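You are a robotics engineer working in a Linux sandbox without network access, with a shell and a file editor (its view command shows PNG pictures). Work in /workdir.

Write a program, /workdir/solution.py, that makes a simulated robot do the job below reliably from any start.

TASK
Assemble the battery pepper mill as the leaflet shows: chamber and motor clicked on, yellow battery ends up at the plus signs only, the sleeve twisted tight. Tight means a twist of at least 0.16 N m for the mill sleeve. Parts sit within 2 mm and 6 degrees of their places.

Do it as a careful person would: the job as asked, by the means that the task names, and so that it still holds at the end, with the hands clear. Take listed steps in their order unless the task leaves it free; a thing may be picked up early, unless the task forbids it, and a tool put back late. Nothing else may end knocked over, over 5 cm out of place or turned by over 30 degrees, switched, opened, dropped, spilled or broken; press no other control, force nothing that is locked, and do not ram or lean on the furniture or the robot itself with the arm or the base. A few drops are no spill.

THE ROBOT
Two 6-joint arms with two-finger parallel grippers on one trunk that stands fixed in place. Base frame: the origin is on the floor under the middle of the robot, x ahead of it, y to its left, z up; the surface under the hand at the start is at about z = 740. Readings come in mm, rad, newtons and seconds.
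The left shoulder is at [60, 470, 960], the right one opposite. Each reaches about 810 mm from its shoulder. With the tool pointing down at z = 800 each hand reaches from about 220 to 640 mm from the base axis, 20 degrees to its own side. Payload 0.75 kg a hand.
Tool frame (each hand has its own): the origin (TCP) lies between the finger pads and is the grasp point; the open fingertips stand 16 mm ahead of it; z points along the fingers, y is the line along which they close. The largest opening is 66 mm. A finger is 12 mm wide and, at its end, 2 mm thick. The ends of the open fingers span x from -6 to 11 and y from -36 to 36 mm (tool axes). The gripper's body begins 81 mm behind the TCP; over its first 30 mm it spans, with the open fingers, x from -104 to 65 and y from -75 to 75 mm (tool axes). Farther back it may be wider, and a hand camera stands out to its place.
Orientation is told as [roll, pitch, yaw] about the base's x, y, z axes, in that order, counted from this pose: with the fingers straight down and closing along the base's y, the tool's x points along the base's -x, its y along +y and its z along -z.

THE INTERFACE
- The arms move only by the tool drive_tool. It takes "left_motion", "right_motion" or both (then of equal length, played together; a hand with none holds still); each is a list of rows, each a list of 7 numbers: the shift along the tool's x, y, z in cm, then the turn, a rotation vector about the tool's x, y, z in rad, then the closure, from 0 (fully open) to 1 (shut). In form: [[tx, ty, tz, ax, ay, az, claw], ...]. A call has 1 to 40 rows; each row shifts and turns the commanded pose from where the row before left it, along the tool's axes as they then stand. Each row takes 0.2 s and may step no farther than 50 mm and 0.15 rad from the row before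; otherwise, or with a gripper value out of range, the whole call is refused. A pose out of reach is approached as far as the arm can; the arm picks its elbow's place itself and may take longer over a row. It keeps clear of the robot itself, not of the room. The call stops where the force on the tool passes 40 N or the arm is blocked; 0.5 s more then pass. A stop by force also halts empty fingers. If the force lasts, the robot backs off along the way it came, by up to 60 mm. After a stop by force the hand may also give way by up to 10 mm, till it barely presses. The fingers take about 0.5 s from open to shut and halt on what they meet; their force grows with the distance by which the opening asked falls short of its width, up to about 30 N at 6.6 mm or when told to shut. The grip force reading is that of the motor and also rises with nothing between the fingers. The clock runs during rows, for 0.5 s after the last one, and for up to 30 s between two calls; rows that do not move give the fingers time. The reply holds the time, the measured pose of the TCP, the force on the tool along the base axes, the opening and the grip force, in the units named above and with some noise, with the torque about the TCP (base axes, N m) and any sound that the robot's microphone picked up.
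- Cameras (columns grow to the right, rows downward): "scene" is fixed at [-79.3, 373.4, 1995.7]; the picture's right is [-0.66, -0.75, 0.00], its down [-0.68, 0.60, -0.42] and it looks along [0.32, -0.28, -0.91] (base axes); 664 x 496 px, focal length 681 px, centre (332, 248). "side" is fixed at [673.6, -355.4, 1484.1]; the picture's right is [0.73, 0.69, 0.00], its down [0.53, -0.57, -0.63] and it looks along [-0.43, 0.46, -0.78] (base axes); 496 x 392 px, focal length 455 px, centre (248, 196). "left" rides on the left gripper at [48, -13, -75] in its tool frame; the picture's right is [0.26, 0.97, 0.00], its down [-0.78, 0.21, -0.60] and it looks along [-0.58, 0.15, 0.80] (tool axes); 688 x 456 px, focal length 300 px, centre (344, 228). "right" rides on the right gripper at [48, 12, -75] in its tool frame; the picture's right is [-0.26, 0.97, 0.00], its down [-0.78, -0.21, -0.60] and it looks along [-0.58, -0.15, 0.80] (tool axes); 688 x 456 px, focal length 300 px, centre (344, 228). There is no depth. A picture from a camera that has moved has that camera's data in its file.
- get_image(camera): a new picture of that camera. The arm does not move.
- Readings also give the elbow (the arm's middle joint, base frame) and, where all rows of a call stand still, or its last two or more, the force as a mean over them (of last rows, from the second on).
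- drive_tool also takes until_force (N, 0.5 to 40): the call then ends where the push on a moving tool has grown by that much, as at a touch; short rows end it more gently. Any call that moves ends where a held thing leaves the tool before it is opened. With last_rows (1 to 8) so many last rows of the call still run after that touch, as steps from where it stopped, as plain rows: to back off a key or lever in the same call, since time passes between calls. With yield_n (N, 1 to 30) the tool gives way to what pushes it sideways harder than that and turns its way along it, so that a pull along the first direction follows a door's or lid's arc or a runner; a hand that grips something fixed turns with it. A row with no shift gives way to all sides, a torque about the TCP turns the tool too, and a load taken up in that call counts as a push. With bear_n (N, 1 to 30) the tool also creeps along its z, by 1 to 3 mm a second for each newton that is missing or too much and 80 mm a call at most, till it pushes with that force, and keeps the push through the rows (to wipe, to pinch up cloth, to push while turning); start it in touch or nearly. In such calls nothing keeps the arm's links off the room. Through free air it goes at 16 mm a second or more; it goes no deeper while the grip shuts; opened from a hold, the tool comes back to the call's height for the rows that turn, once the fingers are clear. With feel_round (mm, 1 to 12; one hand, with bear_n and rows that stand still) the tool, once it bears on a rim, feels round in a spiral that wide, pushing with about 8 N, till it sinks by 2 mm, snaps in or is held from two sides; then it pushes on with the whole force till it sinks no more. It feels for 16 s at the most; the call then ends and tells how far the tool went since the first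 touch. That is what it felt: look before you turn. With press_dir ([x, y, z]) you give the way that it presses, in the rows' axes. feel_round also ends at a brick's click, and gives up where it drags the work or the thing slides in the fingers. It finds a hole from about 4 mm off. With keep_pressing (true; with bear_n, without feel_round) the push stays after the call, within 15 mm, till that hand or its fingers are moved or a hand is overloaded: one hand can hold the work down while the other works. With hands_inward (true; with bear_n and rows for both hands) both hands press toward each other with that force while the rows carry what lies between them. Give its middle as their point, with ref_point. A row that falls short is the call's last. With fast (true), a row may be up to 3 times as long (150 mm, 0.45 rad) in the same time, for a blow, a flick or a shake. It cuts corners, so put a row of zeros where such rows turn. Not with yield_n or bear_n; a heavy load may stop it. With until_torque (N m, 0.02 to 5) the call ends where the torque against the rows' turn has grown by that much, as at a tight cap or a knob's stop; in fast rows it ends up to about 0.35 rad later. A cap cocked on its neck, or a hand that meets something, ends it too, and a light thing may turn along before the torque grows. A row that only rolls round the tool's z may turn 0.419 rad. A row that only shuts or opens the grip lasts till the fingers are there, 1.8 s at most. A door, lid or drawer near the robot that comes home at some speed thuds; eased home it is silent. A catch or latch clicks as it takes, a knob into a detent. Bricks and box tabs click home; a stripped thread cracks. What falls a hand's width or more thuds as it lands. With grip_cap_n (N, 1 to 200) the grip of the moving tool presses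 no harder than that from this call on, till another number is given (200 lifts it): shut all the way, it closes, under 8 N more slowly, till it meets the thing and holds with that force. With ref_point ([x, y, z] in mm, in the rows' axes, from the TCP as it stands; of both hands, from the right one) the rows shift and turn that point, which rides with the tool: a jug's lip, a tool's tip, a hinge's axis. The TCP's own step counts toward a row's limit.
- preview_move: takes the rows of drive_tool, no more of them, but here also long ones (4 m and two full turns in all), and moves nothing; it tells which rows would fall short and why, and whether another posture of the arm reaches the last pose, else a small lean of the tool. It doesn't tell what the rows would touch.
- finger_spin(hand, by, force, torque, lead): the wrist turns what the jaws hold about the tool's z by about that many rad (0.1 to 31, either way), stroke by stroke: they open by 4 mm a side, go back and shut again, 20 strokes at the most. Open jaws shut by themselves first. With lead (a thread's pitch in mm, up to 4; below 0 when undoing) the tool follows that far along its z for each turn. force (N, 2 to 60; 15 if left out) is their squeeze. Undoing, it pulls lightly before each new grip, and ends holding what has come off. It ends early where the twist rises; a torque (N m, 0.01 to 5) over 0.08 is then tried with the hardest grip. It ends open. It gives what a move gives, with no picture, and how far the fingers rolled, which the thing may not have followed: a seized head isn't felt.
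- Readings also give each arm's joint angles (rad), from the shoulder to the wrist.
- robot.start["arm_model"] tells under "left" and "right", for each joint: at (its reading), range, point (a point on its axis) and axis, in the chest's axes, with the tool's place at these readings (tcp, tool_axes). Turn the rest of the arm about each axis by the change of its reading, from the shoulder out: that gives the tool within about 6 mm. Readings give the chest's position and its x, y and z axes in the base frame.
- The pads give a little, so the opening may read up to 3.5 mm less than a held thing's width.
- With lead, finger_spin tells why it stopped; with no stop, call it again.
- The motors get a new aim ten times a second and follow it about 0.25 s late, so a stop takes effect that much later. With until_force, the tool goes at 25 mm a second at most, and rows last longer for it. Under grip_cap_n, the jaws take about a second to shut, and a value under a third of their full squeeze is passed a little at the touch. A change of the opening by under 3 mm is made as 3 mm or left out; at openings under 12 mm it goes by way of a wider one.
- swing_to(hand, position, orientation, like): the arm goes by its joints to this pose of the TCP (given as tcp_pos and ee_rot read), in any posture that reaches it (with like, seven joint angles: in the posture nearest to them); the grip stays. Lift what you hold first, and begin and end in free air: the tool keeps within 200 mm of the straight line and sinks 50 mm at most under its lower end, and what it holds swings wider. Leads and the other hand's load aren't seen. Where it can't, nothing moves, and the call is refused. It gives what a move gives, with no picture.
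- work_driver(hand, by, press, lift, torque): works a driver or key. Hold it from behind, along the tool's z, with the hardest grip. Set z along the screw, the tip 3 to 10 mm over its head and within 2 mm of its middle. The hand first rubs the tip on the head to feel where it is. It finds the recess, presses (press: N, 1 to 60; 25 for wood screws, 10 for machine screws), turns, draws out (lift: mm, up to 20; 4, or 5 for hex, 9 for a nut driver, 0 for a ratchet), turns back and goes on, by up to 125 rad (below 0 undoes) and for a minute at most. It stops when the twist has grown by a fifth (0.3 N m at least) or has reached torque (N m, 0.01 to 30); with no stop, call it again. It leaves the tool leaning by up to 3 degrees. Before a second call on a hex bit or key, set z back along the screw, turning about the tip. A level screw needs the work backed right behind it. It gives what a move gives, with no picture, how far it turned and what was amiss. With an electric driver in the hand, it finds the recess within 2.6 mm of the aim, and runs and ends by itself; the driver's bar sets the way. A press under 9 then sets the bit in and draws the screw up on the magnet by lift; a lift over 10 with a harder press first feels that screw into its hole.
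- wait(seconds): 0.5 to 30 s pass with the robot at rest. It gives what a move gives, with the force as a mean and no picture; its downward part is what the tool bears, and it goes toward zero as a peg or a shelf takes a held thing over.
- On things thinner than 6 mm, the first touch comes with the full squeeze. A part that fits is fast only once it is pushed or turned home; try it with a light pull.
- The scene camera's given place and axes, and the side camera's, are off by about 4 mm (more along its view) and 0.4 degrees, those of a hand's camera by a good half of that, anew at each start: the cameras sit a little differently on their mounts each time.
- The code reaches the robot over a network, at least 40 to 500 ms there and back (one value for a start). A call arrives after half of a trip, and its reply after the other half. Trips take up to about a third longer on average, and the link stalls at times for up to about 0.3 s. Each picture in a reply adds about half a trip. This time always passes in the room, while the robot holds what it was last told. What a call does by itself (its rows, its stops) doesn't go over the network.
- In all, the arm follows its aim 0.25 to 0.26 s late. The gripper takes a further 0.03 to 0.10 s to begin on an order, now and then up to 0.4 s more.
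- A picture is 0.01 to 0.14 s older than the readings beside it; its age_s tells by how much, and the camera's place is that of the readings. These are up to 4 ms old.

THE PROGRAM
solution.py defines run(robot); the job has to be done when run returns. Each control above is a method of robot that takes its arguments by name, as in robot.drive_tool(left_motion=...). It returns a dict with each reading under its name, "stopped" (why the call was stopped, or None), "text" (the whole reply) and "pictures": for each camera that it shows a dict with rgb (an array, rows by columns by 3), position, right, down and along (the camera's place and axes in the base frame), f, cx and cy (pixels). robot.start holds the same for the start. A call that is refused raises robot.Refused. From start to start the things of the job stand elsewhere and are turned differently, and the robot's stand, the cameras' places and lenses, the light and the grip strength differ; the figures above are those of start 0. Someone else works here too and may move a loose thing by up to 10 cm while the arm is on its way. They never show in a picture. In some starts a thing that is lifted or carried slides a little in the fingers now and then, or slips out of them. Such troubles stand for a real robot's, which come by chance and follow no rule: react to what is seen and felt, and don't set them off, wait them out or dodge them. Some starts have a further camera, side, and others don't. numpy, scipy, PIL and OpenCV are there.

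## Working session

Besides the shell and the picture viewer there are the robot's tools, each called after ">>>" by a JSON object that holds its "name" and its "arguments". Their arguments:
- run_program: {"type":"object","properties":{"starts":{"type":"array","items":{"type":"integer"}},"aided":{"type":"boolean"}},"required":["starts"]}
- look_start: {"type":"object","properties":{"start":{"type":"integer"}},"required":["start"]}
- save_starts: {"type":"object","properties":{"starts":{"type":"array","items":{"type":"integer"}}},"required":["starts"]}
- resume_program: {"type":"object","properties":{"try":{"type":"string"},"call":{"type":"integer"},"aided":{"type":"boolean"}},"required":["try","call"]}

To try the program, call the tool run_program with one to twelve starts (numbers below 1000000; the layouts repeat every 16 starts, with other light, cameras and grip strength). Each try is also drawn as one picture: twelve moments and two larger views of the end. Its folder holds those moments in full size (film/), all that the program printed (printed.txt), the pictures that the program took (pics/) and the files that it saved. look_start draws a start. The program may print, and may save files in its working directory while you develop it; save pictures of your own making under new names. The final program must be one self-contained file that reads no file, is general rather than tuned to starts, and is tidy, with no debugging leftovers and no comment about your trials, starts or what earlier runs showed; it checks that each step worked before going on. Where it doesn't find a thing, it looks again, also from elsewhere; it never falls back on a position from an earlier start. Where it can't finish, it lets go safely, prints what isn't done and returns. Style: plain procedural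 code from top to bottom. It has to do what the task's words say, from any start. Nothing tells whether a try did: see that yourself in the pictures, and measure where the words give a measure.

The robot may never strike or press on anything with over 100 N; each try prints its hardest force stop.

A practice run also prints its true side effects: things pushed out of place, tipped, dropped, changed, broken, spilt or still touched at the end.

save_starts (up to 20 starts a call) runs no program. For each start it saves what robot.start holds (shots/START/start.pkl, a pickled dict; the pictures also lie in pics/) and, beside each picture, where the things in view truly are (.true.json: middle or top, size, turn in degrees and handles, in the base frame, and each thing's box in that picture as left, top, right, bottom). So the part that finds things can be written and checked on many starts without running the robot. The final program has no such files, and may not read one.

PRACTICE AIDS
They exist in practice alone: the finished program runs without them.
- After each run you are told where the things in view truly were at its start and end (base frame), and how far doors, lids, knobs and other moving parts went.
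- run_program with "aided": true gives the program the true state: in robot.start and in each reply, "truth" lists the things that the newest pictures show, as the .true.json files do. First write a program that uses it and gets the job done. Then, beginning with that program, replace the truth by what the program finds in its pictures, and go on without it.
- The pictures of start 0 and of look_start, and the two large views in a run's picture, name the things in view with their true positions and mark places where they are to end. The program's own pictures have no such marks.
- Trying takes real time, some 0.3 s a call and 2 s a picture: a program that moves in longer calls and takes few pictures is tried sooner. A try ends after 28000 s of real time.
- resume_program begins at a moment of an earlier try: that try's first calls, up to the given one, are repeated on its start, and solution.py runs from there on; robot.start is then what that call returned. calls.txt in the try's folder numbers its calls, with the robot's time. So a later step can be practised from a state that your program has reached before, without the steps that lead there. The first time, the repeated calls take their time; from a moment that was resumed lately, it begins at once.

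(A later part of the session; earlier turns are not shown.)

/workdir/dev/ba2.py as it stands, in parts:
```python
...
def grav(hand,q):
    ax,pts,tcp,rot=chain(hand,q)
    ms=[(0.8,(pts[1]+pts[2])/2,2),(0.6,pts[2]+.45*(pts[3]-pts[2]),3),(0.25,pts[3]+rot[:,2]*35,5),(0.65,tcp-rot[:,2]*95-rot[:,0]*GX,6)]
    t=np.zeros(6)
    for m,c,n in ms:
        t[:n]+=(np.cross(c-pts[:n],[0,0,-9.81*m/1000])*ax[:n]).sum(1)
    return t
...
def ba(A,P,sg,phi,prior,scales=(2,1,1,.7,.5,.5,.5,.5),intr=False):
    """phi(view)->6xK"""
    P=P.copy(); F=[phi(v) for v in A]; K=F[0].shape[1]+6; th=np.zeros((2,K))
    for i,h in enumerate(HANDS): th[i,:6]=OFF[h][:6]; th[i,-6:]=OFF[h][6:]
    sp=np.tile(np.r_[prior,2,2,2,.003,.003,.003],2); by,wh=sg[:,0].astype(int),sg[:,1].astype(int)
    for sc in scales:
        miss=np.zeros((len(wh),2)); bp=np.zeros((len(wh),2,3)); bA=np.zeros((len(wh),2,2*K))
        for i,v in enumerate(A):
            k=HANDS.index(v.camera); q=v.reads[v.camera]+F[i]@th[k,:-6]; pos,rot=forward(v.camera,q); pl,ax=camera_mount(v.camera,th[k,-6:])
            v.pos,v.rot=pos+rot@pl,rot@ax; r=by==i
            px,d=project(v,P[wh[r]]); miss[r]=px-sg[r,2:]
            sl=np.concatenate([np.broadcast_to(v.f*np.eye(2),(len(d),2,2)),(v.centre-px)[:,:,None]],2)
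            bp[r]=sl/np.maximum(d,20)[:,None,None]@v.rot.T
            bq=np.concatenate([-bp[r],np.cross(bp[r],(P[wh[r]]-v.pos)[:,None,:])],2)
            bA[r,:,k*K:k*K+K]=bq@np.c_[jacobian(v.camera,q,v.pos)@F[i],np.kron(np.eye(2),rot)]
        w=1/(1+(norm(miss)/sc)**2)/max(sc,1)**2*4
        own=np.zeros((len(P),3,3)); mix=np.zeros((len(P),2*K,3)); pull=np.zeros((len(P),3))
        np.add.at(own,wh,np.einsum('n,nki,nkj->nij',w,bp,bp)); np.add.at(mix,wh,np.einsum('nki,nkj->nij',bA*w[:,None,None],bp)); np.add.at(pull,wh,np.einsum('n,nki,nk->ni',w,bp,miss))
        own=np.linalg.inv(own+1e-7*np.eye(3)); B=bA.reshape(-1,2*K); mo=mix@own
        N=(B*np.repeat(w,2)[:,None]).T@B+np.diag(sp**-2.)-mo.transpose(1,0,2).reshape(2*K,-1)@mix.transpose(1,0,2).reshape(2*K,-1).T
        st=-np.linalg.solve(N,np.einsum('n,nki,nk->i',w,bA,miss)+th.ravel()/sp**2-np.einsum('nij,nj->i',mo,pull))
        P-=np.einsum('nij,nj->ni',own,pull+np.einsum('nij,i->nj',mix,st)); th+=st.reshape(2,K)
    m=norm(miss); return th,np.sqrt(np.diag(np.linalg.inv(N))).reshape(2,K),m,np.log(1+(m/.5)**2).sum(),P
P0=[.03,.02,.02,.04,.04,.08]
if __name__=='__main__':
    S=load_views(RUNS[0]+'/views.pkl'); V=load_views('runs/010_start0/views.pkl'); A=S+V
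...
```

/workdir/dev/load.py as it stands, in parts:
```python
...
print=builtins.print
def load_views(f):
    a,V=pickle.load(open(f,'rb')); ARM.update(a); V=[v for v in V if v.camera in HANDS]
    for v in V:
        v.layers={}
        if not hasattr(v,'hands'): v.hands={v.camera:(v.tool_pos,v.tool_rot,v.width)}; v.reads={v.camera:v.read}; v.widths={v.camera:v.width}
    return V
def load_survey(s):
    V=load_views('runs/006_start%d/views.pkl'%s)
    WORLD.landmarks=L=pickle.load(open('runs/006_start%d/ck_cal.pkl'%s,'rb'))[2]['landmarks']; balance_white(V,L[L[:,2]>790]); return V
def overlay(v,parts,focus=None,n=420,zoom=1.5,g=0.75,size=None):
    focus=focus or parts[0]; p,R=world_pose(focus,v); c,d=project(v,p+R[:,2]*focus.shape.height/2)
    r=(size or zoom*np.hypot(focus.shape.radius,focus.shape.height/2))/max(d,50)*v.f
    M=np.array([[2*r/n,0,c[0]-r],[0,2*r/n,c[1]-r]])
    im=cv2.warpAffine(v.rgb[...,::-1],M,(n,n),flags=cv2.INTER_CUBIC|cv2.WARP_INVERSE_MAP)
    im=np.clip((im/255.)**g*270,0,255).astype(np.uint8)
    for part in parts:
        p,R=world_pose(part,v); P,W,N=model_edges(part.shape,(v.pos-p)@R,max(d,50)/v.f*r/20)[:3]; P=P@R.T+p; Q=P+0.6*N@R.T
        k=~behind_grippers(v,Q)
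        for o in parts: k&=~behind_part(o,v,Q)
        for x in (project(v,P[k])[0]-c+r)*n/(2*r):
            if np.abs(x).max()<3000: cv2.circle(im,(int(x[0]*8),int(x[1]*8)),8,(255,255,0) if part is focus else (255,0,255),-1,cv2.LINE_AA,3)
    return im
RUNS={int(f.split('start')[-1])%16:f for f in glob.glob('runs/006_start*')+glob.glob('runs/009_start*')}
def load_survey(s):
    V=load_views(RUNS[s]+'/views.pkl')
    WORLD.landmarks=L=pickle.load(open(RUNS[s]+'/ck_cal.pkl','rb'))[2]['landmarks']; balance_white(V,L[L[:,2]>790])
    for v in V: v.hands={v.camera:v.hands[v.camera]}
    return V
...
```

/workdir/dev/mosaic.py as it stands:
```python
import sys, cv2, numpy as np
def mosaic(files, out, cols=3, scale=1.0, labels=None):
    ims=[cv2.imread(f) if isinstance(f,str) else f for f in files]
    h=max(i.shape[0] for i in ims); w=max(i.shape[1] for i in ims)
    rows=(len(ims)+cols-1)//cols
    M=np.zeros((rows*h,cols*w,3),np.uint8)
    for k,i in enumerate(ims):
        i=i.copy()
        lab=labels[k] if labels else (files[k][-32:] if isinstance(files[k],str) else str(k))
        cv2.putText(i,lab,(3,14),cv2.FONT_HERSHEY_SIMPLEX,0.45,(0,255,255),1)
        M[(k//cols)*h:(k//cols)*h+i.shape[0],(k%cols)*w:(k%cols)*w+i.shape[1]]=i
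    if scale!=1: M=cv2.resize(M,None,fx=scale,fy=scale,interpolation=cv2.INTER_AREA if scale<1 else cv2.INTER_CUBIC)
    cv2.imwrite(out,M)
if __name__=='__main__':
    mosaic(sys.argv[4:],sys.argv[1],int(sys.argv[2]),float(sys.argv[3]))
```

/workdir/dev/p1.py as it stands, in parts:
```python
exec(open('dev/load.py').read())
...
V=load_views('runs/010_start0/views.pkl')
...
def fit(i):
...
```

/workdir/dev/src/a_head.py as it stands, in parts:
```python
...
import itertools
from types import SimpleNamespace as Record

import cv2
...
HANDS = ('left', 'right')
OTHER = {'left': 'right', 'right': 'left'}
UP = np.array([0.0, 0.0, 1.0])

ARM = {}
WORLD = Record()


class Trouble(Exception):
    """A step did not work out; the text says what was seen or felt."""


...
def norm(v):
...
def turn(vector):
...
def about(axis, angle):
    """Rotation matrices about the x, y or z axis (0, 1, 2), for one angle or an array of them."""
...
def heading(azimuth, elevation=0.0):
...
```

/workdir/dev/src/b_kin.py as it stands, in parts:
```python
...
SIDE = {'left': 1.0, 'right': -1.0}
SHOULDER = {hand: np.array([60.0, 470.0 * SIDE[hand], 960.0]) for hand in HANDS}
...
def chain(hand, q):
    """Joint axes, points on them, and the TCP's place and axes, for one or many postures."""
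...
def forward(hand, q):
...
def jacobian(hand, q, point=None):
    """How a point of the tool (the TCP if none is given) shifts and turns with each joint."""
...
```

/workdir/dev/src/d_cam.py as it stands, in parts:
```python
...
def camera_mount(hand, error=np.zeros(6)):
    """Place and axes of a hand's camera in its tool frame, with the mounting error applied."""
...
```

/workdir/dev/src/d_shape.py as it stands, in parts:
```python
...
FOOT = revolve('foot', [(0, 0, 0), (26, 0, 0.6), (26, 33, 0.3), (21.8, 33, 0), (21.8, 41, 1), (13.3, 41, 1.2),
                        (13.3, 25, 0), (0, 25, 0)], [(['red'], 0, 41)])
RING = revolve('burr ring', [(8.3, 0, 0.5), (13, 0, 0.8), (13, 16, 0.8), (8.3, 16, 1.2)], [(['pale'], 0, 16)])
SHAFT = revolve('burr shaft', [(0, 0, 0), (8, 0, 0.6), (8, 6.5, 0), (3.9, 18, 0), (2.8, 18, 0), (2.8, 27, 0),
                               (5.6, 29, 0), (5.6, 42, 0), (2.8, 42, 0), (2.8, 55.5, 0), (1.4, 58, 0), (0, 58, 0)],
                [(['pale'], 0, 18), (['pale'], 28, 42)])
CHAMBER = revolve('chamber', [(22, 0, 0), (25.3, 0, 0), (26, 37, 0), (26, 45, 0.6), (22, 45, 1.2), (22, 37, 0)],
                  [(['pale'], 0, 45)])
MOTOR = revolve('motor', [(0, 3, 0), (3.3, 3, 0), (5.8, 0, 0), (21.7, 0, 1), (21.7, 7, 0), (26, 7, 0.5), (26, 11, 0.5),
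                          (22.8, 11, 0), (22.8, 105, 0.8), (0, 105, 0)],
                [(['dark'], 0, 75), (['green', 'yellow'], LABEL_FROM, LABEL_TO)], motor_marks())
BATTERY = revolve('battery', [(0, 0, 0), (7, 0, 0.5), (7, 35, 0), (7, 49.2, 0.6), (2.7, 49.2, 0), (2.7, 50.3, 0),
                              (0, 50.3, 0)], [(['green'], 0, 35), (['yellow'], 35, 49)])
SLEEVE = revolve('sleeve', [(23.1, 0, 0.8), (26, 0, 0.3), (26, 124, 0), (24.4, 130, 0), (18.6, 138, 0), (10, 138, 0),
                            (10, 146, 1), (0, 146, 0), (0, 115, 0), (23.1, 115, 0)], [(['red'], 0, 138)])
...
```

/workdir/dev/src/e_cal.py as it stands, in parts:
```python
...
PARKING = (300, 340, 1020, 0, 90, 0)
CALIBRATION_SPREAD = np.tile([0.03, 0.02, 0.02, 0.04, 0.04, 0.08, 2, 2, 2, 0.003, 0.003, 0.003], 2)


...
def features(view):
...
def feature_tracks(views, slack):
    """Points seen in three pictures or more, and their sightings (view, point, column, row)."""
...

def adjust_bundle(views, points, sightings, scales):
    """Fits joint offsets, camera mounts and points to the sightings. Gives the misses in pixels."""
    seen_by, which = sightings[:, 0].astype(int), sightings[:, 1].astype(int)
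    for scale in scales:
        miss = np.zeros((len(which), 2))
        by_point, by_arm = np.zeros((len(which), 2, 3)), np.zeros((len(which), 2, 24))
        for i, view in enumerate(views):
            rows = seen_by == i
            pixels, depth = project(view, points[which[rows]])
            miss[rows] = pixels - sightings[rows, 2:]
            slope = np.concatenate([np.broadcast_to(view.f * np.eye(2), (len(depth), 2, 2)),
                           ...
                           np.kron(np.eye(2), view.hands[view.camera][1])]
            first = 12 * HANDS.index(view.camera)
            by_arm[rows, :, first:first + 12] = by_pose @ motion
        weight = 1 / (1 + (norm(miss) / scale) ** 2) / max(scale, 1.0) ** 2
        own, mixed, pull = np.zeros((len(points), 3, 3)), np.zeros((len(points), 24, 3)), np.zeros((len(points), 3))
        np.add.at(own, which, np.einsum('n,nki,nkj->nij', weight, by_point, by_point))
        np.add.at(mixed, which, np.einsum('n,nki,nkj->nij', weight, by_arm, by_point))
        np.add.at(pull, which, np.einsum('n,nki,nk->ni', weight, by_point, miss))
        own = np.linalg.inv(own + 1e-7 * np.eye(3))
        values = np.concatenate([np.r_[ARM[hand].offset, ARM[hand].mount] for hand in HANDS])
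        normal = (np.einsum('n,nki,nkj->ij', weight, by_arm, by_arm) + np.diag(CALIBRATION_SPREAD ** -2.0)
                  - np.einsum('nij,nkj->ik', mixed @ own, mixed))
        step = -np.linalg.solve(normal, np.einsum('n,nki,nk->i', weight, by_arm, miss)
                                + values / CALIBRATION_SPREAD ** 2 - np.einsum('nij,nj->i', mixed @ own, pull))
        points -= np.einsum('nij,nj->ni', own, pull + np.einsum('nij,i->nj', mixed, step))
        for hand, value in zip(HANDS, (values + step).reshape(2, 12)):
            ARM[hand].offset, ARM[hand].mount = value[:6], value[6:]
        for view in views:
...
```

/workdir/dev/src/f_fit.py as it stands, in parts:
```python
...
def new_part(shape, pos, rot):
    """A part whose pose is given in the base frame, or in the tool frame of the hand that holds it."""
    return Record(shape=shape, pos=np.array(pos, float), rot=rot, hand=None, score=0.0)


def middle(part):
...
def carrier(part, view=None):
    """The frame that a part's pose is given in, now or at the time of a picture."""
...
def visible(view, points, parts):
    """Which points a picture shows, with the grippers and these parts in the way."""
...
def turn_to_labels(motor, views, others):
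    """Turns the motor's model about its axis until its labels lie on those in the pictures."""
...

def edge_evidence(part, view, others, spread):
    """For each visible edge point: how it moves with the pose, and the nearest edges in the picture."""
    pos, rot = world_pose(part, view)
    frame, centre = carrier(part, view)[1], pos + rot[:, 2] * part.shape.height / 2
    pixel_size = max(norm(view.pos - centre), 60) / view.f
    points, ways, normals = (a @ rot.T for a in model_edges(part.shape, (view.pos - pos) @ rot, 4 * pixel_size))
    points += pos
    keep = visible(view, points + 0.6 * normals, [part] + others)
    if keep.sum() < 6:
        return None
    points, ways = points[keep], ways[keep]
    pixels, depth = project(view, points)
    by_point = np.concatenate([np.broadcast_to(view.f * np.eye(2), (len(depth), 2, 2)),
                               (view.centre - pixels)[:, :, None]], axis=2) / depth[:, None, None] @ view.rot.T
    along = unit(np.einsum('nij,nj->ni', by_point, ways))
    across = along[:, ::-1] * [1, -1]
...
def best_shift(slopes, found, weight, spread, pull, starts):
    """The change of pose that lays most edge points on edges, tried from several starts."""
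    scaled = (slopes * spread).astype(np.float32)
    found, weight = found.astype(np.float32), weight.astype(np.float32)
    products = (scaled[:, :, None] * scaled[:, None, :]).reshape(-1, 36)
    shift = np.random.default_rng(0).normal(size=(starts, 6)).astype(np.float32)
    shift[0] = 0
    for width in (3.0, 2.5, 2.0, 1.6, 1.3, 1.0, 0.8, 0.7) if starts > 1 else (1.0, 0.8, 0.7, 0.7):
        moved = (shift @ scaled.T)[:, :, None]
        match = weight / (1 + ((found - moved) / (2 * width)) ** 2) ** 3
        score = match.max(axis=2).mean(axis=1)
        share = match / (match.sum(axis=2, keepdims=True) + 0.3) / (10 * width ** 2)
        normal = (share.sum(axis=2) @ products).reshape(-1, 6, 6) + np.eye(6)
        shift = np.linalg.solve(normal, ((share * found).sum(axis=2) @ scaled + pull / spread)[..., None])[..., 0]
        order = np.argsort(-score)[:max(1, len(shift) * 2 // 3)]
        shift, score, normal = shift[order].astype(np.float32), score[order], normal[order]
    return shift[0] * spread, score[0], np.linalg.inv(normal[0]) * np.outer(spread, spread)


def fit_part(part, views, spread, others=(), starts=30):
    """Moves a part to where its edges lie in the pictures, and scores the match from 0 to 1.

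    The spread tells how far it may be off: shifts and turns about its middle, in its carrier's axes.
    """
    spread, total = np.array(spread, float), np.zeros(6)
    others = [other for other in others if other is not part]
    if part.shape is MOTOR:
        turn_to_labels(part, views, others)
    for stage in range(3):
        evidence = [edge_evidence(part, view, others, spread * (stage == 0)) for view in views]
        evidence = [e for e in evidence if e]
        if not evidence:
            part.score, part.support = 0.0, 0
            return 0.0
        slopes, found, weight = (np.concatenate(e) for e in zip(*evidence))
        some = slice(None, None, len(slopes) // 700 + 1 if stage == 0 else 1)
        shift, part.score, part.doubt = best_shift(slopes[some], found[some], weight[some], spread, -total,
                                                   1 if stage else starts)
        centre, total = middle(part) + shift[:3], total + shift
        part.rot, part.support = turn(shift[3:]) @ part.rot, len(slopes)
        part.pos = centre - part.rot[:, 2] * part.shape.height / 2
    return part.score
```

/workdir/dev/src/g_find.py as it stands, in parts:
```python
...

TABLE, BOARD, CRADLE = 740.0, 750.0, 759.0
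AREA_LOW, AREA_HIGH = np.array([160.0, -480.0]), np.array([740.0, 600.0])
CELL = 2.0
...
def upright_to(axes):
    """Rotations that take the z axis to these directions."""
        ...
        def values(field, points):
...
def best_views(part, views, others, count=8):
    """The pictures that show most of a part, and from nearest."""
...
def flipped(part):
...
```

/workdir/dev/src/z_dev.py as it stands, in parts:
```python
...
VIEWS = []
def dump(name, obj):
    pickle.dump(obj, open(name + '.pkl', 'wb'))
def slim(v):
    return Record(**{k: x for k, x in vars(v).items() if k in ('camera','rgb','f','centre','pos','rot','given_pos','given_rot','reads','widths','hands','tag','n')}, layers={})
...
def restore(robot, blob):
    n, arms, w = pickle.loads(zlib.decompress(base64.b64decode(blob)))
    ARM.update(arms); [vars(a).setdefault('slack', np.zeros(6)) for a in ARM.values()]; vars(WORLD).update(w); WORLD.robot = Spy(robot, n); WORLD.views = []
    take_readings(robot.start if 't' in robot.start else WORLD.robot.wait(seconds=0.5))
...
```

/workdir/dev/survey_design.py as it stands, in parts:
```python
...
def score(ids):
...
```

```bash
cd /workdir; python3 - <<'E'
f='dev/src/f_fit.py'; s=open(f).read()
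a=s.index("def fit_part(")
s=s[:a]+'''def fit_parts(parts, views, spread, others=(), starts=30):
    """Moves parts, as one rigid thing, to where their edges lie in the pictures. Scores each from 0 to 1.

    The spread tells how far they may be off: shifts, and turns about the first one's middle, in
    the axes of their carrier.
    """
    spread, total = np.array(spread, float), np.zeros(6)
    others = list(parts) + [other for other in others if all(other is not part for part in parts)]
    for stage in range(3):
        evidence = [(i, edge_evidence(part, parts[0], view, others, spread * (stage == 0)))
                    for i, part in enumerate(parts) for view in views]
        evidence = [(np.full(len(e[0]), i), *e) for i, e in evidence if e]
        if not evidence:
            for part in parts:
                part.score, part.support = 0.0, 0
            return 0.0
        owner, slopes, found, weight = (np.concatenate(e) for e in zip(*evidence))
        some = slice(None, None, len(slopes) // 700 + 1 if stage == 0 else 1)
        shift, doubt = best_shift(slopes[some], found[some], weight[some], spread, -total, 1 if stage else starts)
        centre, rot, total = middle(parts[0]), turn(shift[3:]), total + shift
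        match = (weight / (1 + ((found - (slopes @ shift)[:, None]) / 1.6) ** 2) ** 2).max(axis=1)
        for i, part in enumerate(parts):
            part.pos, part.rot = centre + shift[:3] + rot @ (part.pos - centre), rot @ part.rot
            part.support, part.doubt = (owner == i).sum(), doubt
            part.score = match[owner == i].sum() / (part.support + 10)
    return match.mean()


def fit_part(part, views, spread, others=(), starts=30):
    if part.shape is MOTOR:
        turn_to_labels(part, views, [other for other in others if other is not part])
    return fit_parts([part], views, spread, others, starts)

'''
s=s.replace("return shift[0] * spread, score[0], np.linalg.inv","return shift[0] * spread, np.linalg.inv")
s=s.replace("shift, score, normal = shift[order].astype(np.float32), score[order], normal[order]","shift, normal = shift[order].astype(np.float32), normal[order]")
s=s.replace("def edge_evidence(part, view, others, spread):","def edge_evidence(part, pivot, view, others, spread):")
s=s.replace("""    frame, centre = carrier(part, view)[1], pos + rot[:, 2] * part.shape.height / 2
    pixel_size = max(norm(view.pos - centre), 60) / view.f
""","""    origin, frame = carrier(part, view)
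    centre = origin + frame @ middle(pivot)
    pixel_size = max(norm(origin + frame @ middle(part) - view.pos), 60) / view.f
""").replace("visible(view, points + 0.6 * normals, [part] + others)","visible(view, points + 0.6 * normals, others)")
s=s.replace("return Record(shape=shape, pos=np.array(pos, float), rot=rot, hand=None, score=0.0)","return Part(shape=shape, pos=np.array(pos, float), rot=rot, hand=None, score=0.0)")
s=s.replace("Part(shape=shape","Record(shape=shape")
open(f,'w').write(s)

f='dev/src/a_head.py'; s=open(f).read()
s=s.replace("from types import SimpleNamespace as Record\n","")
s=s.replace('''ARM = {}
WORLD = Record()


class Trouble(Exception):
    """A step did not work out; the text says what was seen or felt."""
''','''
class Record:
    """A plain bundle of named values."""

    def __init__(self, **values):
        vars(self).update(values)


class Trouble(Exception):
    """A step did not work out; the text says what was seen or felt."""


ARM = {}
WORLD = Record()
''')
open(f,'w').write(s)
E
cat >> dev/src/z_dev.py <<'E'
import types
def plain(x):
    if isinstance(x,Record): 
        if hasattr(x,'field'): return ('SHAPE',x.name)
        return types.SimpleNamespace(**{k:plain(v) for k,v in vars(x).items()})
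    return x
class Pk(pickle.Pickler):
    def persistent_id(self,o):
        if o is Record: return 'Record'
        if isinstance(o,Record) and hasattr(o,'field'): return 'S'+o.name
class Unpk(pickle.Unpickler):
    def persistent_load(self,k):
        return Record if k=='Record' else {s.name:s for s in (FOOT,RING,SHAFT,CHAMBER,MOTOR,BATTERY,SLEEVE)}[k[1:]]
    def find_class(self,m,n):
        return Record if n=='SimpleNamespace' else super().find_class(m,n)
def dump(name,obj):
    with open(name+'.pkl','wb') as f: Pk(f).dump(obj)
def undump(f):
    import io
    return Unpk(open(f,'rb') if isinstance(f,str) else io.BytesIO(f)).load()
E
python3 - <<'E'
f='/workdir/dev/src/z_dev.py'; s=open(f).read()
s=s.replace("def dump(name, obj):\n    pickle.dump(obj, open(name + '.pkl', 'wb'))\n","")
a=s.index("import types"); b=s.index("class Pk"); s=s[:a]+s[b:]
s=s.replace("pickle.loads(zlib.decompress(base64.b64decode(blob)))","undump(zlib.decompress(base64.b64decode(blob)))")
open(f,'w').write(s)
f='/workdir/dev/load.py'; s=open(f).read()
s=s.replace("pickle.load(open(f,'rb'))","undump(f)").replace("pickle.load(open(RUNS[s]+'/ck_cal.pkl','rb'))","undump(RUNS[s]+'/ck_cal.pkl')")
a=s.index("def load_survey(s):"); b=s.index("def overlay"); s=s[:a]+s[b:]
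open(f,'w').write(s)
E
python3 dev/p1.py 0 1 2; python3 - <<'E'
exec(open('/workdir/dev/load.py').read()) if False else None
E
cat > /tmp/t.py <<'E'
exec(open('dev/load.py').read())
import io
V=load_survey(0); p=new_part(FOOT,[0,0,0],np.eye(3)); dump('/tmp/x',(ARM,[p])); a,q=undump('/tmp/x.pkl'); print(q[0].shape is FOOT,type(a['left']))
for s in range(16):
    V=load_survey(s); L=WORLD.landmarks; z=L[L[:,2]<770]; h,e=np.histogram(z[:,2],np.arange(734,756,1)); print(s,len(L),h)
E
python3 /tmp/t.py
```

```text
foot [370.03 133.49 760.54] [0.01 0.01 1.  ] 0.49 2213 [0.05 0.06 0.05]
burr ring [423.56 333.9  757.24] [ 0. -0.  1.] 0.46 1178 [0.06 0.06 0.05]
burr shaft [439.52  99.58 768.84] [0.01 0.01 1.  ] 0.34 1152 [0.06 0.06 0.08]
True <class '__main__.Record'>
0 818 [ 3  3  9 22 21 42 36 31 10 23  5  7  6 13 26 44 20 12 10  2  6]
1 821 [ 0  3  2  3  5 11 23 35 38 30 32 30 29 20 10 10 18 21 27  9 12]
2 747 [17 28 31 36 29 23  7 11  4  6 12  8 14 22  5  9 14 14  7 16 10]
3 610 [ 8  5 14 29 16 19 11  4  4  4  9  9 15 28 24 10  7 10 12 27 10]
4 864 [ 1  3  3  9  3 13 15 30 38 36 20 18 16 20 12 15 10 31 43 35 19]
5 945 [ 0  2  1  7  5 13 48 57 44 23 24 21 14 13 11 16 21 25 20 14 14]
6 946 [ 4 10  5 18 11 24 40 37 20 11 12  5  8  7 17 18 43 25  7  6  8]
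7 759 [ 3  3 10 18 19 27 62 43 29 12 10 16 13  8  7 17 41 43 20  7  6]
8 549 [ 3  7  8 18 23 31 21 15 12  4  2  2  8  7 25 23 25  9  7  5  8]
9 721 [ 7  5 16 12 21 53 23 14  9  8  6  6 10 19 32 41 24 12  6  9 13]
10 795 [ 1  0  2  1  1  3 10 12 21 18 20 15 16  9  6  6 12 14 12 15  6]
11 699 [ 1  3  1  4 10 10 20 39 26 19 21 14  9  7  6  4 16 36 19  6  8]
12 834 [ 8  7 13 25 28 47 79 58 44 15 12 12 13 10 18 19 45 12  8  4 11]
13 824 [ 7  5 15 14 27 53 72 47 31 12 11  8  4 10  9 30 21 20 12  8  8]
14 753 [ 1  2  3  2  5  8 17 43 21 24 10 12 14 19  9 21 17 30 36 26 17]
15 771 [ 5  8 11 13 26 67 38 22 30  9 16  8  8 18 23 48 32 11  5  4  9]
```

```bash
cd /workdir; python3 - <<'E'
f='dev/src/e_cal.py'; s=open(f).read()
s=s.replace('''def adjust_bundle(views, points, sightings, scales):
    """Fits joint offsets, camera mounts and points to the sightings. Gives the misses in pixels."""
''','''def on_table(points):
    """Which points lie in the densest level layer near the table's height."""
    levels = TABLE + np.arange(-5, 5.1, 0.25)
    level = levels[np.exp(-(points[:, 2, None] - levels) ** 2 / 2).sum(axis=0).argmax()]
    return np.abs(points[:, 2] - level) < 2


def adjust_bundle(views, points, sightings, scales, grounded):
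    """Fits joint offsets, camera mounts and points to the sightings. Gives the misses in pixels.

    The grounded points are drawn toward the table's top.
    """
''')
s=s.replace('''        own = np.linalg.inv(own + 1e-7 * np.eye(3))
''','''        own[grounded, 2, 2] += GW
        pull[grounded, 2] += GW * (points[grounded, 2] - TABLE)
        own = np.linalg.inv(own + 1e-7 * np.eye(3))
''')
s=s.replace("adjust_bundle(views, points, sightings, scales)\n        print","adjust_bundle(views, points, sightings, scales, on_table(points) & (slack < 0.01))\n        print")
s=s.replace("CALIBRATION_SPREAD =","GW=0.1\nCALIBRATION_SPREAD =")
open(f,'w').write(s)
f='dev/src/g_find.py'; s=open(f).read(); s=s.replace("TABLE, BOARD, CRADLE = 740.0, 750.0, 759.0\n",""); open(f,'w').write(s)
f='dev/src/a_head.py'; s=open(f).read(); s=s.replace("UP = np.array([0.0, 0.0, 1.0])\n","UP = np.array([0.0, 0.0, 1.0])\nTABLE, BOARD = 740.0, 750.0\n"); open(f,'w').write(s)
s=open('dev/load.py').read()
s+='''
def true_things(s):
    out=[]
    for f in glob.glob('shots/%d/pics/*.true.json'%s):
        for t in json.load(open(f))['things']:
            if 'centre' in t and all(t['name']!=o['name'] or norm(np.array(t['centre'])-o['centre'])>2 for o in out): out.append(t)
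    return out
NAMES={'mill foot':FOOT,'burr ring':RING,'burr shaft':SHAFT,'pepper chamber':CHAMBER,'motor unit':MOTOR,'battery':BATTERY,'mill sleeve':SLEEVE}
def true_parts(s):
    out=[]
    for t in true_things(s):
        if t['name'] in NAMES:
            sh=NAMES[t['name']]; ax=heading(np.radians(t['yaw']+90),np.radians(90-t['tilt']))
            out.append(new_part(sh,np.array(t['centre'])-ax*sh.height/2,upright_to(ax))); out[-1].true=np.array(t['centre']); out[-1].t=t
    return out
'''
open('dev/load.py','w').write(s)
E
cat > /tmp/t.py <<'E'
exec(open('dev/load.py').read())
import copy
for s in map(int,sys.argv[1:]):
    V=load_survey(s); TP=true_parts(s)
    for v in V: v.spots,v.descriptors=features(v)
    P,sg=feature_tracks(V,.004); g=on_table(P); out=''
    for GW in (0,.1,1):
        adjust_bundle(V,P,sg,[1,.6,.5,.5],g); E=[]
        for p in TP:
            if p.shape in (FOOT,) or p.shape is BATTERY and len(E)<3:
                o=[]
                for q in (copy.copy(p),flipped(Record(**vars(p),colour=0))):
                    fit_part(q,best_views(q,V,[]),[2,2,2,.05,.05,.05]); o.append(q)
                q=o[0] if p.shape is FOOT else max(o,key=lambda q:q.score); E.append((p.shape is FOOT,middle(q)-p.true))
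        out+=' | %s %s'%([e for f,e in E if f][0].round(1),np.mean([e for f,e in E if not f],0).round(1))
    print(s,g.sum(),out,flush=True)
E
export OMP_NUM_THREADS=1; python3 /tmp/t.py 0 1 2 3 4 5 6 7 > /tmp/a.txt & python3 /tmp/t.py 8 9 10 11 12 13 14 15 > /tmp/b.txt; wait; cat /tmp/a.txt /tmp/b.txt
```

```text
0 110  | [-1.   0.9  0.1] [-0.3  1.  -0.6] | [-1.   0.9  0.2] [-0.3  1.  -0.5] | [-1.   0.8  0.2] [-0.3  1.  -0.4]
1 136  | [-2.3 -0.4  3.3] [-2.3 -1.1  2.2] | [-2.4 -0.4  1.9] [-2.4 -1.1  0.9] | [-2.4 -0.3  1.6] [-2.4 -1.1  0.5]
2 129  | [-0.6 -1.4 -1.2] [-1.7 -1.3 -2.3] | [-0.4 -1.5  0.5] [-1.6 -1.1 -1.1] | [-0.3 -1.6  0.9] [-1.6 -1.1 -0.8]
3 76  | [ 0.1  4.1 -1. ] [ 1.6  3.3 -2.3] | [ 0.1  4.1 -0.3] [ 1.6  3.3 -1.5] | [0.1 4.  0. ] [ 1.6  3.3 -1.1]
4 125  | [ 1.6 -0.4  3. ] [1.  0.6 1.8] | [ 1.7 -0.4  1.8] [1.1 0.4 0.8] | [ 1.8 -0.4  1.5] [1.1 0.4 0.5]
5 160  | [-2.1  1.1  2.3] [-1.6  0.5  0.8] | [-2.1  1.1  1.5] [-1.6  0.4  0.3] | [-2.   1.1  1.1] [-1.6  0.4  0.1]
6 113  | [2.5 4.6 1.7] [3.9 4.4 0.5] | [2.5 4.7 1.4] [3.9 4.5 0.2] | [2.5 4.7 1.3] [3.9 4.5 0.1]
7 148  | [1.8 3.1 2. ] [3.3 2.2 0.7] | [1.8 3.1 1.6] [3.3 2.1 0.4] | [1.8 3.1 1.5] [3.3 2.1 0.4]
8 89  | [-1.2 -1.6  0.6] [-1.6 -1.5 -0.6] | [-1.2 -1.6  0.9] [-1.6 -1.5 -0.4] | [-1.2 -1.7  1. ] [-1.6 -1.5 -0.3]
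9 101  | [-0.4  4.6  0.1] [ 0.6  4.5 -0.4] | [-0.4  4.6  0.5] [ 0.6  4.5 -0.1] | [-0.5  4.6  0.6] [ 0.6  4.5 -0.1]
10 72  | [ 3.4 -0.  -0.7] [ 0.6  1.2 -0.6] | [ 2.6 -1.2 -0.5] [1.2 0.8 0.6] | [ 3.  -0.5 -1.1] [2.4 3.6 2. ]
11 107  | [1.6 1.7 2.4] [2.6 0.7 1.1] | [1.5 1.8 1.8] [2.5 0.7 0.5] | [1.5 1.9 1.6] [2.5 0.7 0.2]
12 212  | [ 0.1 -1.   2.2] [-1.5 -0.6 -0.2] | [ 0.1 -1.   1.7] [-1.5 -0.7 -0.4] | [ 0.1 -1.   1.5] [-1.5 -0.7 -0.5]
13 205  | [-1.3 -5.7  1.4] [-4.  -1.8  0.8] | [-1.3 -5.6  1.1] [-4.  -1.6  0.6] | [-1.3 -5.6  1. ] [-4.  -1.7  0.5]
14 101  | [ 1.7 -2.4  3.3] [-0.4 -1.5  0.9] | [ 1.7 -2.3  2.6] [-0.4 -1.6  0.4] | [ 1.7 -2.2  2.2] [-0.4 -1.6  0.2]
15 146  | [-3.4  3.6  0.1] [-2.6  3.4 -0.8] | [-3.4  3.6  0.2] [-2.6  3.4 -0.7] | [-3.4  3.6  0.3] [-2.6  3.4 -0.7]
```

```bash
cd /workdir; sed -i 's/GW=0.1/GW=0.5/' dev/src/e_cal.py; cat > /tmp/t.py <<'E'
exec(open('dev/load.py').read())
import copy
for s in (9,13,6,3,0):
    st=pickle.load(open('shots/%d/start.pkl'%s,'rb')); print(st['chest position'],st['chest axes'][0],[np.round(st['arm_model'][h]['joints'][0]['point'] if 'joints' in st['arm_model'][h] else 0,1) for h in HANDS])
    V=load_survey(s); TP=true_parts(s); b=np.array([np.median(ARM[h].biases,0) for h in HANDS]); print(' bias',b[:,:3].round(1).tolist(),np.degrees(b[:,3:]).round(2).tolist())
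    for h in HANDS:
        out=[]
        for p in TP:
            if p.shape in (FOOT,CHAMBER,BATTERY) and p.t['tilt'] in (0,90):
                o=[]
                for q in (copy.copy(p),flipped(Record(**vars(p),colour=0))):
                    vv=best_views(q,[v for v in V if v.camera==h],[])
                    fit_part(q,vv,[3,3,3,.03,.03,.03]); o.append(q)
                q=max(o,key=lambda q:q.score)
                if q.score>.3 and len(vv)>3: out.append('%s %s %s'%(p.shape.name[:2],p.true[:2],(middle(q)-p.true).round(1)))
        print(' ',h,*out,sep=' | ')
E
python3 /tmp/t.py
```

```text
[0.1, -0.0, 959.9] [1.0, 0.0, 0.0] [np.int64(0), np.int64(0)]
 bias [[0.1, 1.3, -0.6], [-1.4, 0.3, -0.6]] [[0.01, -0.0, 0.07], [0.0, 0.0, 0.05]]
  | left | fo [503.  20.] [-0.2  4.4 -0.1] | ch [495. 152.] [-2.3  5.1  0.5]
  | right | fo [503.  20.] [-0.7  4.7  0.3] | ba [ 405. -137.] [ 0.4  4.5 -0.6] | ba [ 405. -183.] [ 1.   4.6 -0.3] | ba [ 405. -229.] [ 1.4  4.6 -0.2] | ba [ 405. -275.] [1.7 4.4 0.1]
[0.1, 0.0, 960.0] [1.0, 0.0004, 0.0] [np.int64(0), np.int64(0)]
 bias [[0.5, -0.7, -0.4], [0.8, 0.5, -0.4]] [[0.04, 0.02, 0.03], [0.05, 0.02, 0.04]]
  | left | fo [482.  79.] [-1.4 -5.8  1.3] | ch [524. 208.] [ 0.6 -6.1  1. ]
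  | right | fo [482.  79.] [-1.8 -5.4  1.9] | ba [424. -78.] [-4.6 -4.7  0.3] | ba [ 415. -123.] [-4.6 -4.9  0.6] | ba [ 407. -168.] [-5.5 -4.9  0.6] | ba [ 399. -214.] [-6.3 -4.   0.4]
[-0.0, 0.0, 959.9] [1.0, 0.0, 0.0] [np.int64(0), np.int64(0)]
 bias [[-0.2, -1.3, -0.5], [1.2, -0.2, -0.6]] [[-0.1, -0.01, -0.05], [-0.05, -0.02, -0.07]]
  | left | fo [370.  78.] [2.5 4.5 1.6] | ba [305. -37.] [ 3.6  4.  -0.1] | ba [305. -83.] [ 4.   3.6 -0.6] | ba [ 305. -129.] [ 4.4  3.  -1.2] | ch [421. 324.] [0.4 4.  1.4]
  | right | fo [370.  78.] [2.9 5.3 1.2] | ba [305. -37.] [3.8 4.7 0.2] | ba [305. -83.] [4.1 4.5 0.3] | ba [ 305. -129.] [ 4.3  4.6 -0. ] | ba [ 305. -175.] [ 4.7  4.4 -0.2]
[0.1, -0.1, 960.0] [1.0, 0.0, 0.0] [np.int64(0), np.int64(0)]
 bias [[-0.5, 0.7, -0.3], [-0.5, -0.6, -0.6]] [[0.01, 0.03, -0.07], [0.06, 0.05, -0.07]]
  | left | fo [474. 198.] [ 0.1  4.2 -1. ] | ba [405.  13.] [ 1.4  3.5 -2. ] | ch [514. 304.] [ 0.   4.2 -1.6]
  | right | ba [405.  13.] [ 1.5  3.2 -2.2] | ba [405. -33.] [ 1.8  3.1 -2.5] | ba [405. -79.] [ 2.3  3.  -2.4] | ba [ 405. -125.] [ 2.5  2.9 -2.4]
[-0.1, -0.0, 959.9] [1.0, 0.0004, 0.0] [np.int64(0), np.int64(0)]
 bias [[1.3, -0.1, -0.6], [0.0, 1.4, -0.7]] [[-0.05, -0.06, -0.05], [-0.03, -0.02, -0.06]]
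  | left | fo [371. 133.] [-1.1  0.8  0.2] | ba [305.  -5.] [-0.2  0.3 -0.3] | ba [301. -51.] [-0.3  0.2 -0.6] | ba [296. -97.] [ 0.5  0.  -0.8] | ba [ 292. -143.] [ 0.2 -0.1 -0.8] | ch [394. 264.] [-1.6  1.4  0.6]
  | right | ba [305.  -5.] [-0.1  1.3 -1.3] | ba [301. -51.] [-0.6  1.7 -1.3] | ba [296. -97.] [ 0.1  1.7 -1. ] | ba [ 292. -143.] [-0.3  2.  -0.9]
```

```bash
cd /workdir; python3 - <<'E'
s=open('dev/ba2.py').read()
s=s[:s.index("if __name__")]
s=s.replace("K=F[0].shape[1]+6","K=F[0].shape[1]+12").replace("np.r_[prior,2,2,2,.003","np.r_[prior,BP,2,2,2,.003")
s=s.replace("F[i]@th[k,:-6]; pos,rot=forward(v.camera,q);","F[i]@th[k,:-12]; pos,rot=forward(v.camera,q); B=th[k,-12:-6]; c0=pos+rot@camera_mount(v.camera)[0]; sh=SHOULDER[v.camera]; pos=sh+B[:3]+turn(B[3:])@(pos-sh); rot=turn(B[3:])@rot;")
s=s.replace("np.c_[jacobian(v.camera,q,v.pos)@F[i],","np.c_[jacobian(v.camera,q,c0)@F[i],np.block([[np.eye(3),np.cross(np.eye(3),v.pos-sh).T],[np.zeros((3,3)),np.eye(3)]]),")
s+='''
for s in map(int,sys.argv[1:]):
    A=load_survey(s); OFF={h:np.r_[ARM[h].offset,ARM[h].mount] for h in HANDS}
    for v in A: v.spots,v.descriptors=features(v)
    P,sg=feature_tracks(A,.004)
    for BP in ([1e-4]*3+[1e-7]*3,[3,3,3,1e-7,1e-7,1e-7],[3,3,3,.01,.01,1e-7]):
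        th,sd,m,c,Q=ba(A,P,sg,lambda v:np.eye(6),P0,(1,.7,.5,.5,.5)); k=[1,1,1,57.3,57.3,57.3]
        print(s,np.median(m).round(3),round(c),(th[:,6:12]*k)[:,:5].round(2).tolist(),'sd',(sd[0,6:12]*k)[:5].round(2),np.median(Q[on_table(Q),2]).round(1),flush=True)
'''
open('dev/ba3.py','w').write(s)
E
export OMP_NUM_THREADS=1; python3 dev/ba3.py 9 13 6 > /tmp/a.txt & python3 dev/ba3.py 3 1 4 > /tmp/b.txt; wait; cat /tmp/a.txt /tmp/b.txt
```

```text
9 0.331 2449 [[-0.0, -0.0, -0.0, -0.0, -0.0], [0.0, 0.0, 0.0, 0.0, 0.0]] sd [0. 0. 0. 0. 0.] 739.4
9 0.331 2447 [[-0.09, -0.4, -0.15, -0.0, -0.0], [0.09, 0.4, 0.15, 0.0, 0.0]] sd [2.96 2.13 2.13 0.   0.  ] 739.5
9 0.33 2441 [[-0.08, -0.17, -0.22, 0.04, -0.09], [0.08, 0.17, 0.22, 0.09, 0.09]] sd [2.96 2.14 2.78 0.22 0.41] 739.8
13 0.325 2608 [[-0.0, -0.0, -0.0, 0.0, 0.0], [0.0, 0.0, 0.0, -0.0, -0.0]] sd [0. 0. 0. 0. 0.] 740.5
13 0.323 2606 [[-0.36, -0.08, -0.33, 0.0, 0.0], [0.36, 0.08, 0.33, -0.0, -0.0]] sd [2.95 2.13 2.13 0.   0.  ] 740.5
13 0.321 2576 [[-0.24, -1.03, 0.09, 0.11, 0.09], [0.24, 1.03, -0.09, -0.17, -0.09]] sd [2.95 2.13 2.77 0.22 0.41] 739.8
6 0.3 2686 [[-0.0, 0.0, -0.0, 0.0, 0.0], [0.0, -0.0, 0.0, 0.0, -0.0]] sd [0. 0. 0. 0. 0.] 741.0
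6 0.3 2647 [[-0.41, 0.25, -1.4, 0.0, 0.0], [0.41, -0.25, 1.4, -0.0, -0.0]] sd [2.96 2.13 2.13 0.   0.  ] 740.4
6 0.293 2605 [[-0.36, -0.02, -0.03, 0.05, 0.2], [0.36, 0.02, 0.03, -0.03, -0.2]] sd [2.96 2.13 2.77 0.22 0.41] 740.5
3 0.311 1925 [[0.0, -0.0, -0.0, 0.0, 0.0], [-0.0, 0.0, 0.0, -0.0, -0.0]] sd [0. 0. 0. 0. 0.] 738.1
3 0.309 1923 [[0.09, -0.16, -0.38, 0.0, 0.0], [-0.09, 0.16, 0.38, -0.0, -0.0]] sd [2.96 2.13 2.13 0.   0.  ] 738.2
3 0.3 1898 [[0.14, -0.81, -0.04, 0.14, 0.08], [-0.14, 0.81, 0.04, -0.11, -0.08]] sd [2.96 2.14 2.78 0.22 0.41] 737.7
1 0.361 2696 [[0.0, -0.0, 0.0, -0.0, -0.0], [-0.0, 0.0, -0.0, -0.0, 0.0]] sd [0. 0. 0. 0. 0.] 742.5
1 0.299 2365 [[-0.11, -0.7, 4.92, 0.0, -0.0], [0.11, 0.7, -4.92, -0.0, 0.0]] sd [2.95 2.13 2.13 0.   0.  ] 742.2
1 0.273 2217 [[0.21, -0.46, 0.46, -0.11, -0.46], [-0.21, 0.46, -0.46, -0.16, 0.46]] sd [2.95 2.14 2.78 0.22 0.41] 741.9
4 0.303 2696 [[-0.0, 0.0, 0.0, -0.0, -0.0], [0.0, -0.0, -0.0, -0.0, 0.0]] sd [0. 0. 0. 0. 0.] 742.5
4 0.298 2668 [[-0.08, 0.98, 0.87, -0.0, -0.0], [0.08, -0.98, -0.87, 0.0, 0.0]] sd [2.96 2.13 2.13 0.   0.  ] 742.2
4 0.296 2648 [[-0.14, 1.68, 0.09, -0.12, -0.08], [0.14, -1.68, -0.09, 0.07, 0.08]] sd [2.96 2.13 2.78 0.22 0.41] 742.8
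```

```bash
cd /workdir; python3 - <<'E'
s=open('dev/ba2.py').read()
s=s[:s.index("if __name__")]
s=s.replace("K=F[0].shape[1]+6","K=6+42+6").replace("np.r_[prior,2,2,2,.003","np.r_[prior,BP,2,2,2,.003")
s=s.replace("F[i]@th[k,:-6]; pos,rot=forward(v.camera,q);","th[k,:6]; pos,rot=forward(v.camera,q); c0=pos+rot@camera_mount(v.camera)[0]; G=twists(v.camera,q,pos); d=G@th[k,6:48]; pos=pos+d[:3]; rot=turn(d[3:])@rot;")
s=s.replace("np.c_[jacobian(v.camera,q,v.pos)@F[i],","np.c_[jacobian(v.camera,q,c0),twists(v.camera,q,c0),")
s+='''
def twists(hand,q,p):
    sg=-SIDE[hand]; _,pts,tcp,rot=chain(hand,q); R=np.eye(3); out=[]
    for j,(ax,sn) in enumerate(((2,sg),(1,1),(1,1),(2,sg),(1,1),(2,sg),(2,0))):
        o=pts[min(j,5)]
        out.append(np.block([[R,np.cross(R.T,p-o).T],[np.zeros((3,3)),R]])); R=R@about(ax,sn*q[min(j,5)])
    return np.hstack(out)
for s in map(int,sys.argv[1:]):
    A=load_survey(s%16); OFF={h:np.r_[ARM[h].offset,ARM[h].mount] for h in HANDS}
    if s==16: A=A+load_views('runs/010_start0/views.pkl'); P,sg=pickle.load(open('/tmp/tracks.pkl','rb'))
    else:
        for v in A: v.spots,v.descriptors=features(v)
        P,sg=feature_tracks(A,.006)
    o=[]
    for links in ((),(0,),(0,1),(0,2),(0,3),(0,4),(0,5),range(6)):
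        BP=np.concatenate([np.array([2,2,2,.005,.005,.005])*(1 if j in links else 1e-4) for j in range(7)])
        th,sd,m,c,Q=ba(A,P,sg,lambda v:np.eye(6),P0,(1,.7,.5,.5,.5)); o.append(round(c))
    print(s,o); print((th[:,6:42].reshape(2,6,6)*[1,1,1,57.3,57.3,57.3]).transpose(1,0,2).reshape(6,12).round(1),flush=True) if s in (1,16) else 0
'''
open('dev/ba3.py','w').write(s)
E
export OMP_NUM_THREADS=1; python3 dev/ba3.py 16 6 9 10 > /tmp/a.txt & python3 dev/ba3.py 1 4 2 14 13 > /tmp/b.txt; wait; cat /tmp/a.txt /tmp/b.txt
```

```text
16 [5482, 5245, 5235, 5226, 5234, 5232, 5233, 5191]
[[-0.3  0.6 -0.2 -0.1 -0.2  0.   0.3 -0.6  0.2  0.1  0.2 -0. ]
 [-0.2 -0.1 -0.2  0.1  0.   0.  -0.2  0.1  0.2  0.  -0.  -0. ]
 [ 0.3 -0.1 -0.2 -0.  -0.  -0.  -0.1  0.1 -0.6 -0.  -0.  -0. ]
 [-0.1 -0.1 -0.2  0.  -0.  -0.   0.1  0.1 -0.1 -0.  -0.   0. ]
 [-0.1  0.1 -0.2  0.   0.  -0.  -0.2 -0.  -0.1  0.   0.   0. ]
 [ 0.1  0.1  0.3  0.   0.  -0.  -0.2 -0.   0.1 -0.   0.  -0. ]]
6 [3181, 3091, 3056, 3053, 3063, 3068, 3072, 2980]
9 [3076, 3070, 3053, 3051, 3056, 3052, 3060, 3025]
10 [3585, 3516, 3465, 3311, 3184, 3288, 3429, 2913]
1 [3216, 2683, 2672, 2632, 2652, 2642, 2656, 2600]
[[ 0.  -0.3  0.6  0.  -0.5  0.  -0.   0.3 -0.6 -0.2  0.4  0. ]
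 [-0.7  0.3  0.6  0.1  0.   0.  -0.3 -0.  -0.6  0.1 -0.   0. ]
 [-0.   0.3  0.3 -0.1  0.   0.  -0.2 -0.   0.1  0.  -0.  -0.1]
 [-0.2  0.3  0.8  0.   0.  -0.   0.1 -0.   0.2  0.1 -0.  -0. ]
 [ 0.1 -0.   0.8  0.   0.  -0.   0.2 -0.1  0.2 -0.   0.  -0. ]
 [ 0.6 -0.  -1.8 -0.1  0.   0.  -0.  -0.1 -0.7 -0.   0.   0. ]]
4 [3145, 3098, 3092, 3086, 3089, 3083, 3088, 3067]
2 [3649, 3040, 3021, 2952, 2986, 2971, 3030, 2907]
14 [3448, 3377, 3365, 3266, 3323, 3241, 3321, 3115]
13 [3006, 2976, 2957, 2834, 2898, 2878, 2928, 2763]
```

```bash
cd /workdir; python3 - <<'E'
s=open('dev/ba2.py').read()
s=s[:s.index("if __name__")]
s=s.replace("K=F[0].shape[1]+6","K=F[0].shape[1]+16").replace("np.r_[prior,2,2,2,.003","np.r_[prior,IP,BP,2,2,2,.003")
s=s.replace("F[i]@th[k,:-6]; pos,rot=forward(v.camera,q);","F[i]@th[k,:-16]; pos,rot=forward(v.camera,q); B=th[k,-12:-6]; c0=pos+rot@camera_mount(v.camera)[0]; sh=SHOULDER[v.camera]; pos=sh+B[:3]+turn(B[3:])@(pos-sh); rot=turn(B[3:])@rot;")
s=s.replace("bA[r,:,k*K:k*K+K]=bq@np.c_[jacobian(v.camera,q,v.pos)@F[i],np.kron(np.eye(2),rot)]","""u=px-v.centre; D=np.stack([u,u*((u/300)**2).sum(1,keepdims=True),u*0+[1,0],u*0+[0,1]],2); miss[r]+=D@th[k,-16:-12]
            bA[r,:,k*K:k*K+K]=np.concatenate([bq@jacobian(v.camera,q,c0)@F[i],D,bq@np.c_[np.block([[np.eye(3),np.cross(np.eye(3),v.pos-sh).T],[np.zeros((3,3)),np.eye(3)]]),np.kron(np.eye(2),rot)]],2)""")
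s+='''
I=np.eye(6); BP=[2,2,2,.01,.01,1e-7]
M={'base':(lambda v:I,[]),'intr':(lambda v:I,[]),'grav':(lambda v:np.c_[I,np.diag(v.g)],[.01]*3+[.05]*3),'sgn':(lambda v:np.c_[I,np.diag(np.tanh(v.g/.05))],[.01]*6),
     'gain':(lambda v:np.c_[I,np.diag(v.q)],[.02]*6),'sincos':(lambda v:np.c_[I,np.diag(np.sin(v.q)),np.diag(np.cos(v.q))],[.02]*12),'dir':(lambda v:np.c_[I,np.diag(v.dq)],[.01]*6)}
for s in map(int,sys.argv[1:]):
    A=load_survey(s); OFF={h:np.r_[ARM[h].offset,ARM[h].mount] for h in HANDS}
    for i,v in enumerate(A):
        v.spots,v.descriptors=features(v); v.q=v.reads[v.camera]; v.g=grav(v.camera,v.q); v.dq=np.sign(v.q-A[i-1].reads.get(v.camera,v.q))
    P,sg=feature_tracks(A,.008); R={}
    for n,(f,p) in M.items():
        IP=np.array([.02,.05,2,2])*(1 if n=='intr' else 1e-5)
        th,sd,m,c,_=ba(A,P,sg,f,P0+p,(2,1,.7,.5,.5,.5)); R[n]=(round(c),th)
    print(s,{n:r[0] for n,r in R.items()}); n=min(R,key=lambda n:R[n][0]); print(n,(R[n][1][:,6:-12]*1000).round(1),np.degrees(R[n][1][:,:6]),np.degrees(R[n][1][:,-9:-7]).round(2).tolist(),flush=True)
'''
open('dev/ba3.py','w').write(s)
E
export OMP_NUM_THREADS=1; python3 dev/ba3.py 10 13 > /tmp/a.txt & python3 dev/ba3.py 14 2 > /tmp/b.txt; wait; cat /tmp/a.txt /tmp/b.txt
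```

```text
10 {'base': 3757, 'intr': 3689, 'grav': 3336, 'sgn': 3433, 'gain': 3446, 'sincos': 3235, 'dir': 3523}
sincos [[ 4.6  5.   2.2 -0.2 -3.5  0.7  3.4  3.8 -2.6  2.  -2.8  0.3 -0.   0.  -0.  -0. ]
 [ 0.7  4.   0.5 -3.7  6.8  1.  -0.3  5.9 -4.   2.2  4.4  1.5 -0.  -0.  -0.   0. ]] [[ 1.14 -0.88 -0.41 -3.33 -2.15 -1.55]
 [-2.31 -0.29 -1.18  5.86  0.91 -1.75]] [[0.21, 0.2], [0.28, -0.2]]
13 {'base': 3285, 'intr': 3273, 'grav': 3146, 'sgn': 3235, 'gain': 3193, 'sincos': 3117, 'dir': 3224}
sincos [[ 0.8  2.2  2.9  0.6  1.4 -0.5  0.9 -0.4 -2.4  0.1 -0.5 -0.1 -0.   0.   0.   0. ]
 [ 0.2  1.1  4.4 -0.9 -8.7  0.6 -2.9  0.9 -2.6  1.7 -2.7 -0.1 -0.  -0.  -0.   0. ]] [[ 1.78 -0.37  0.07 -3.26 -1.47  1.84]
 [-0.2  -0.17  0.05 -1.53  2.74 -0.18]] [[0.21, 0.1], [-0.14, -0.1]]
14 {'base': 3688, 'intr': 3656, 'grav': 3566, 'sgn': 3599, 'gain': 3592, 'sincos': 3439, 'dir': 3564}
sincos [[ 1.2 -0.3  2.3 -0.1  5.7 -0.5 -0.4 -3.9 -2.8 -0.5  1.9  1.6 -0.   0.   0.   0. ]
 [ 2.2  1.1  5.4 -1.4  1.7  1.5  0.4  0.6 -4.3  4.8  0.4 -0.  -0.  -0.  -0.   0. ]] [[ 1.21  0.15 -0.48 -1.62 -1.41 -1.65]
 [-2.01 -0.49 -0.77  2.71  2.91  0.42]] [[0.17, -0.27], [0.07, 0.27]]
2 {'base': 3354, 'intr': 3347, 'grav': 3293, 'sgn': 3306, 'gain': 3292, 'sincos': 3220, 'dir': 3304}
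sincos [[ 1.6 -1.4  4.  -2.5 -5.6 -0.3  0.4  3.6  2.6 -0.2  0.1 -0.2 -0.   0.  -0.  -0. ]
 [ 2.1  1.2  0.   0.7  4.5  0.6  2.   1.1 -2.5  0.7  1.5  0.2 -0.  -0.  -0.  -0. ]] [[ 1.78 -0.56 -0.3  -4.55 -1.13  0.41]
 [-1.34  1.08 -0.48  2.18  1.46  2.03]] [[0.05, 0.7], [0.04, -0.7]]
```

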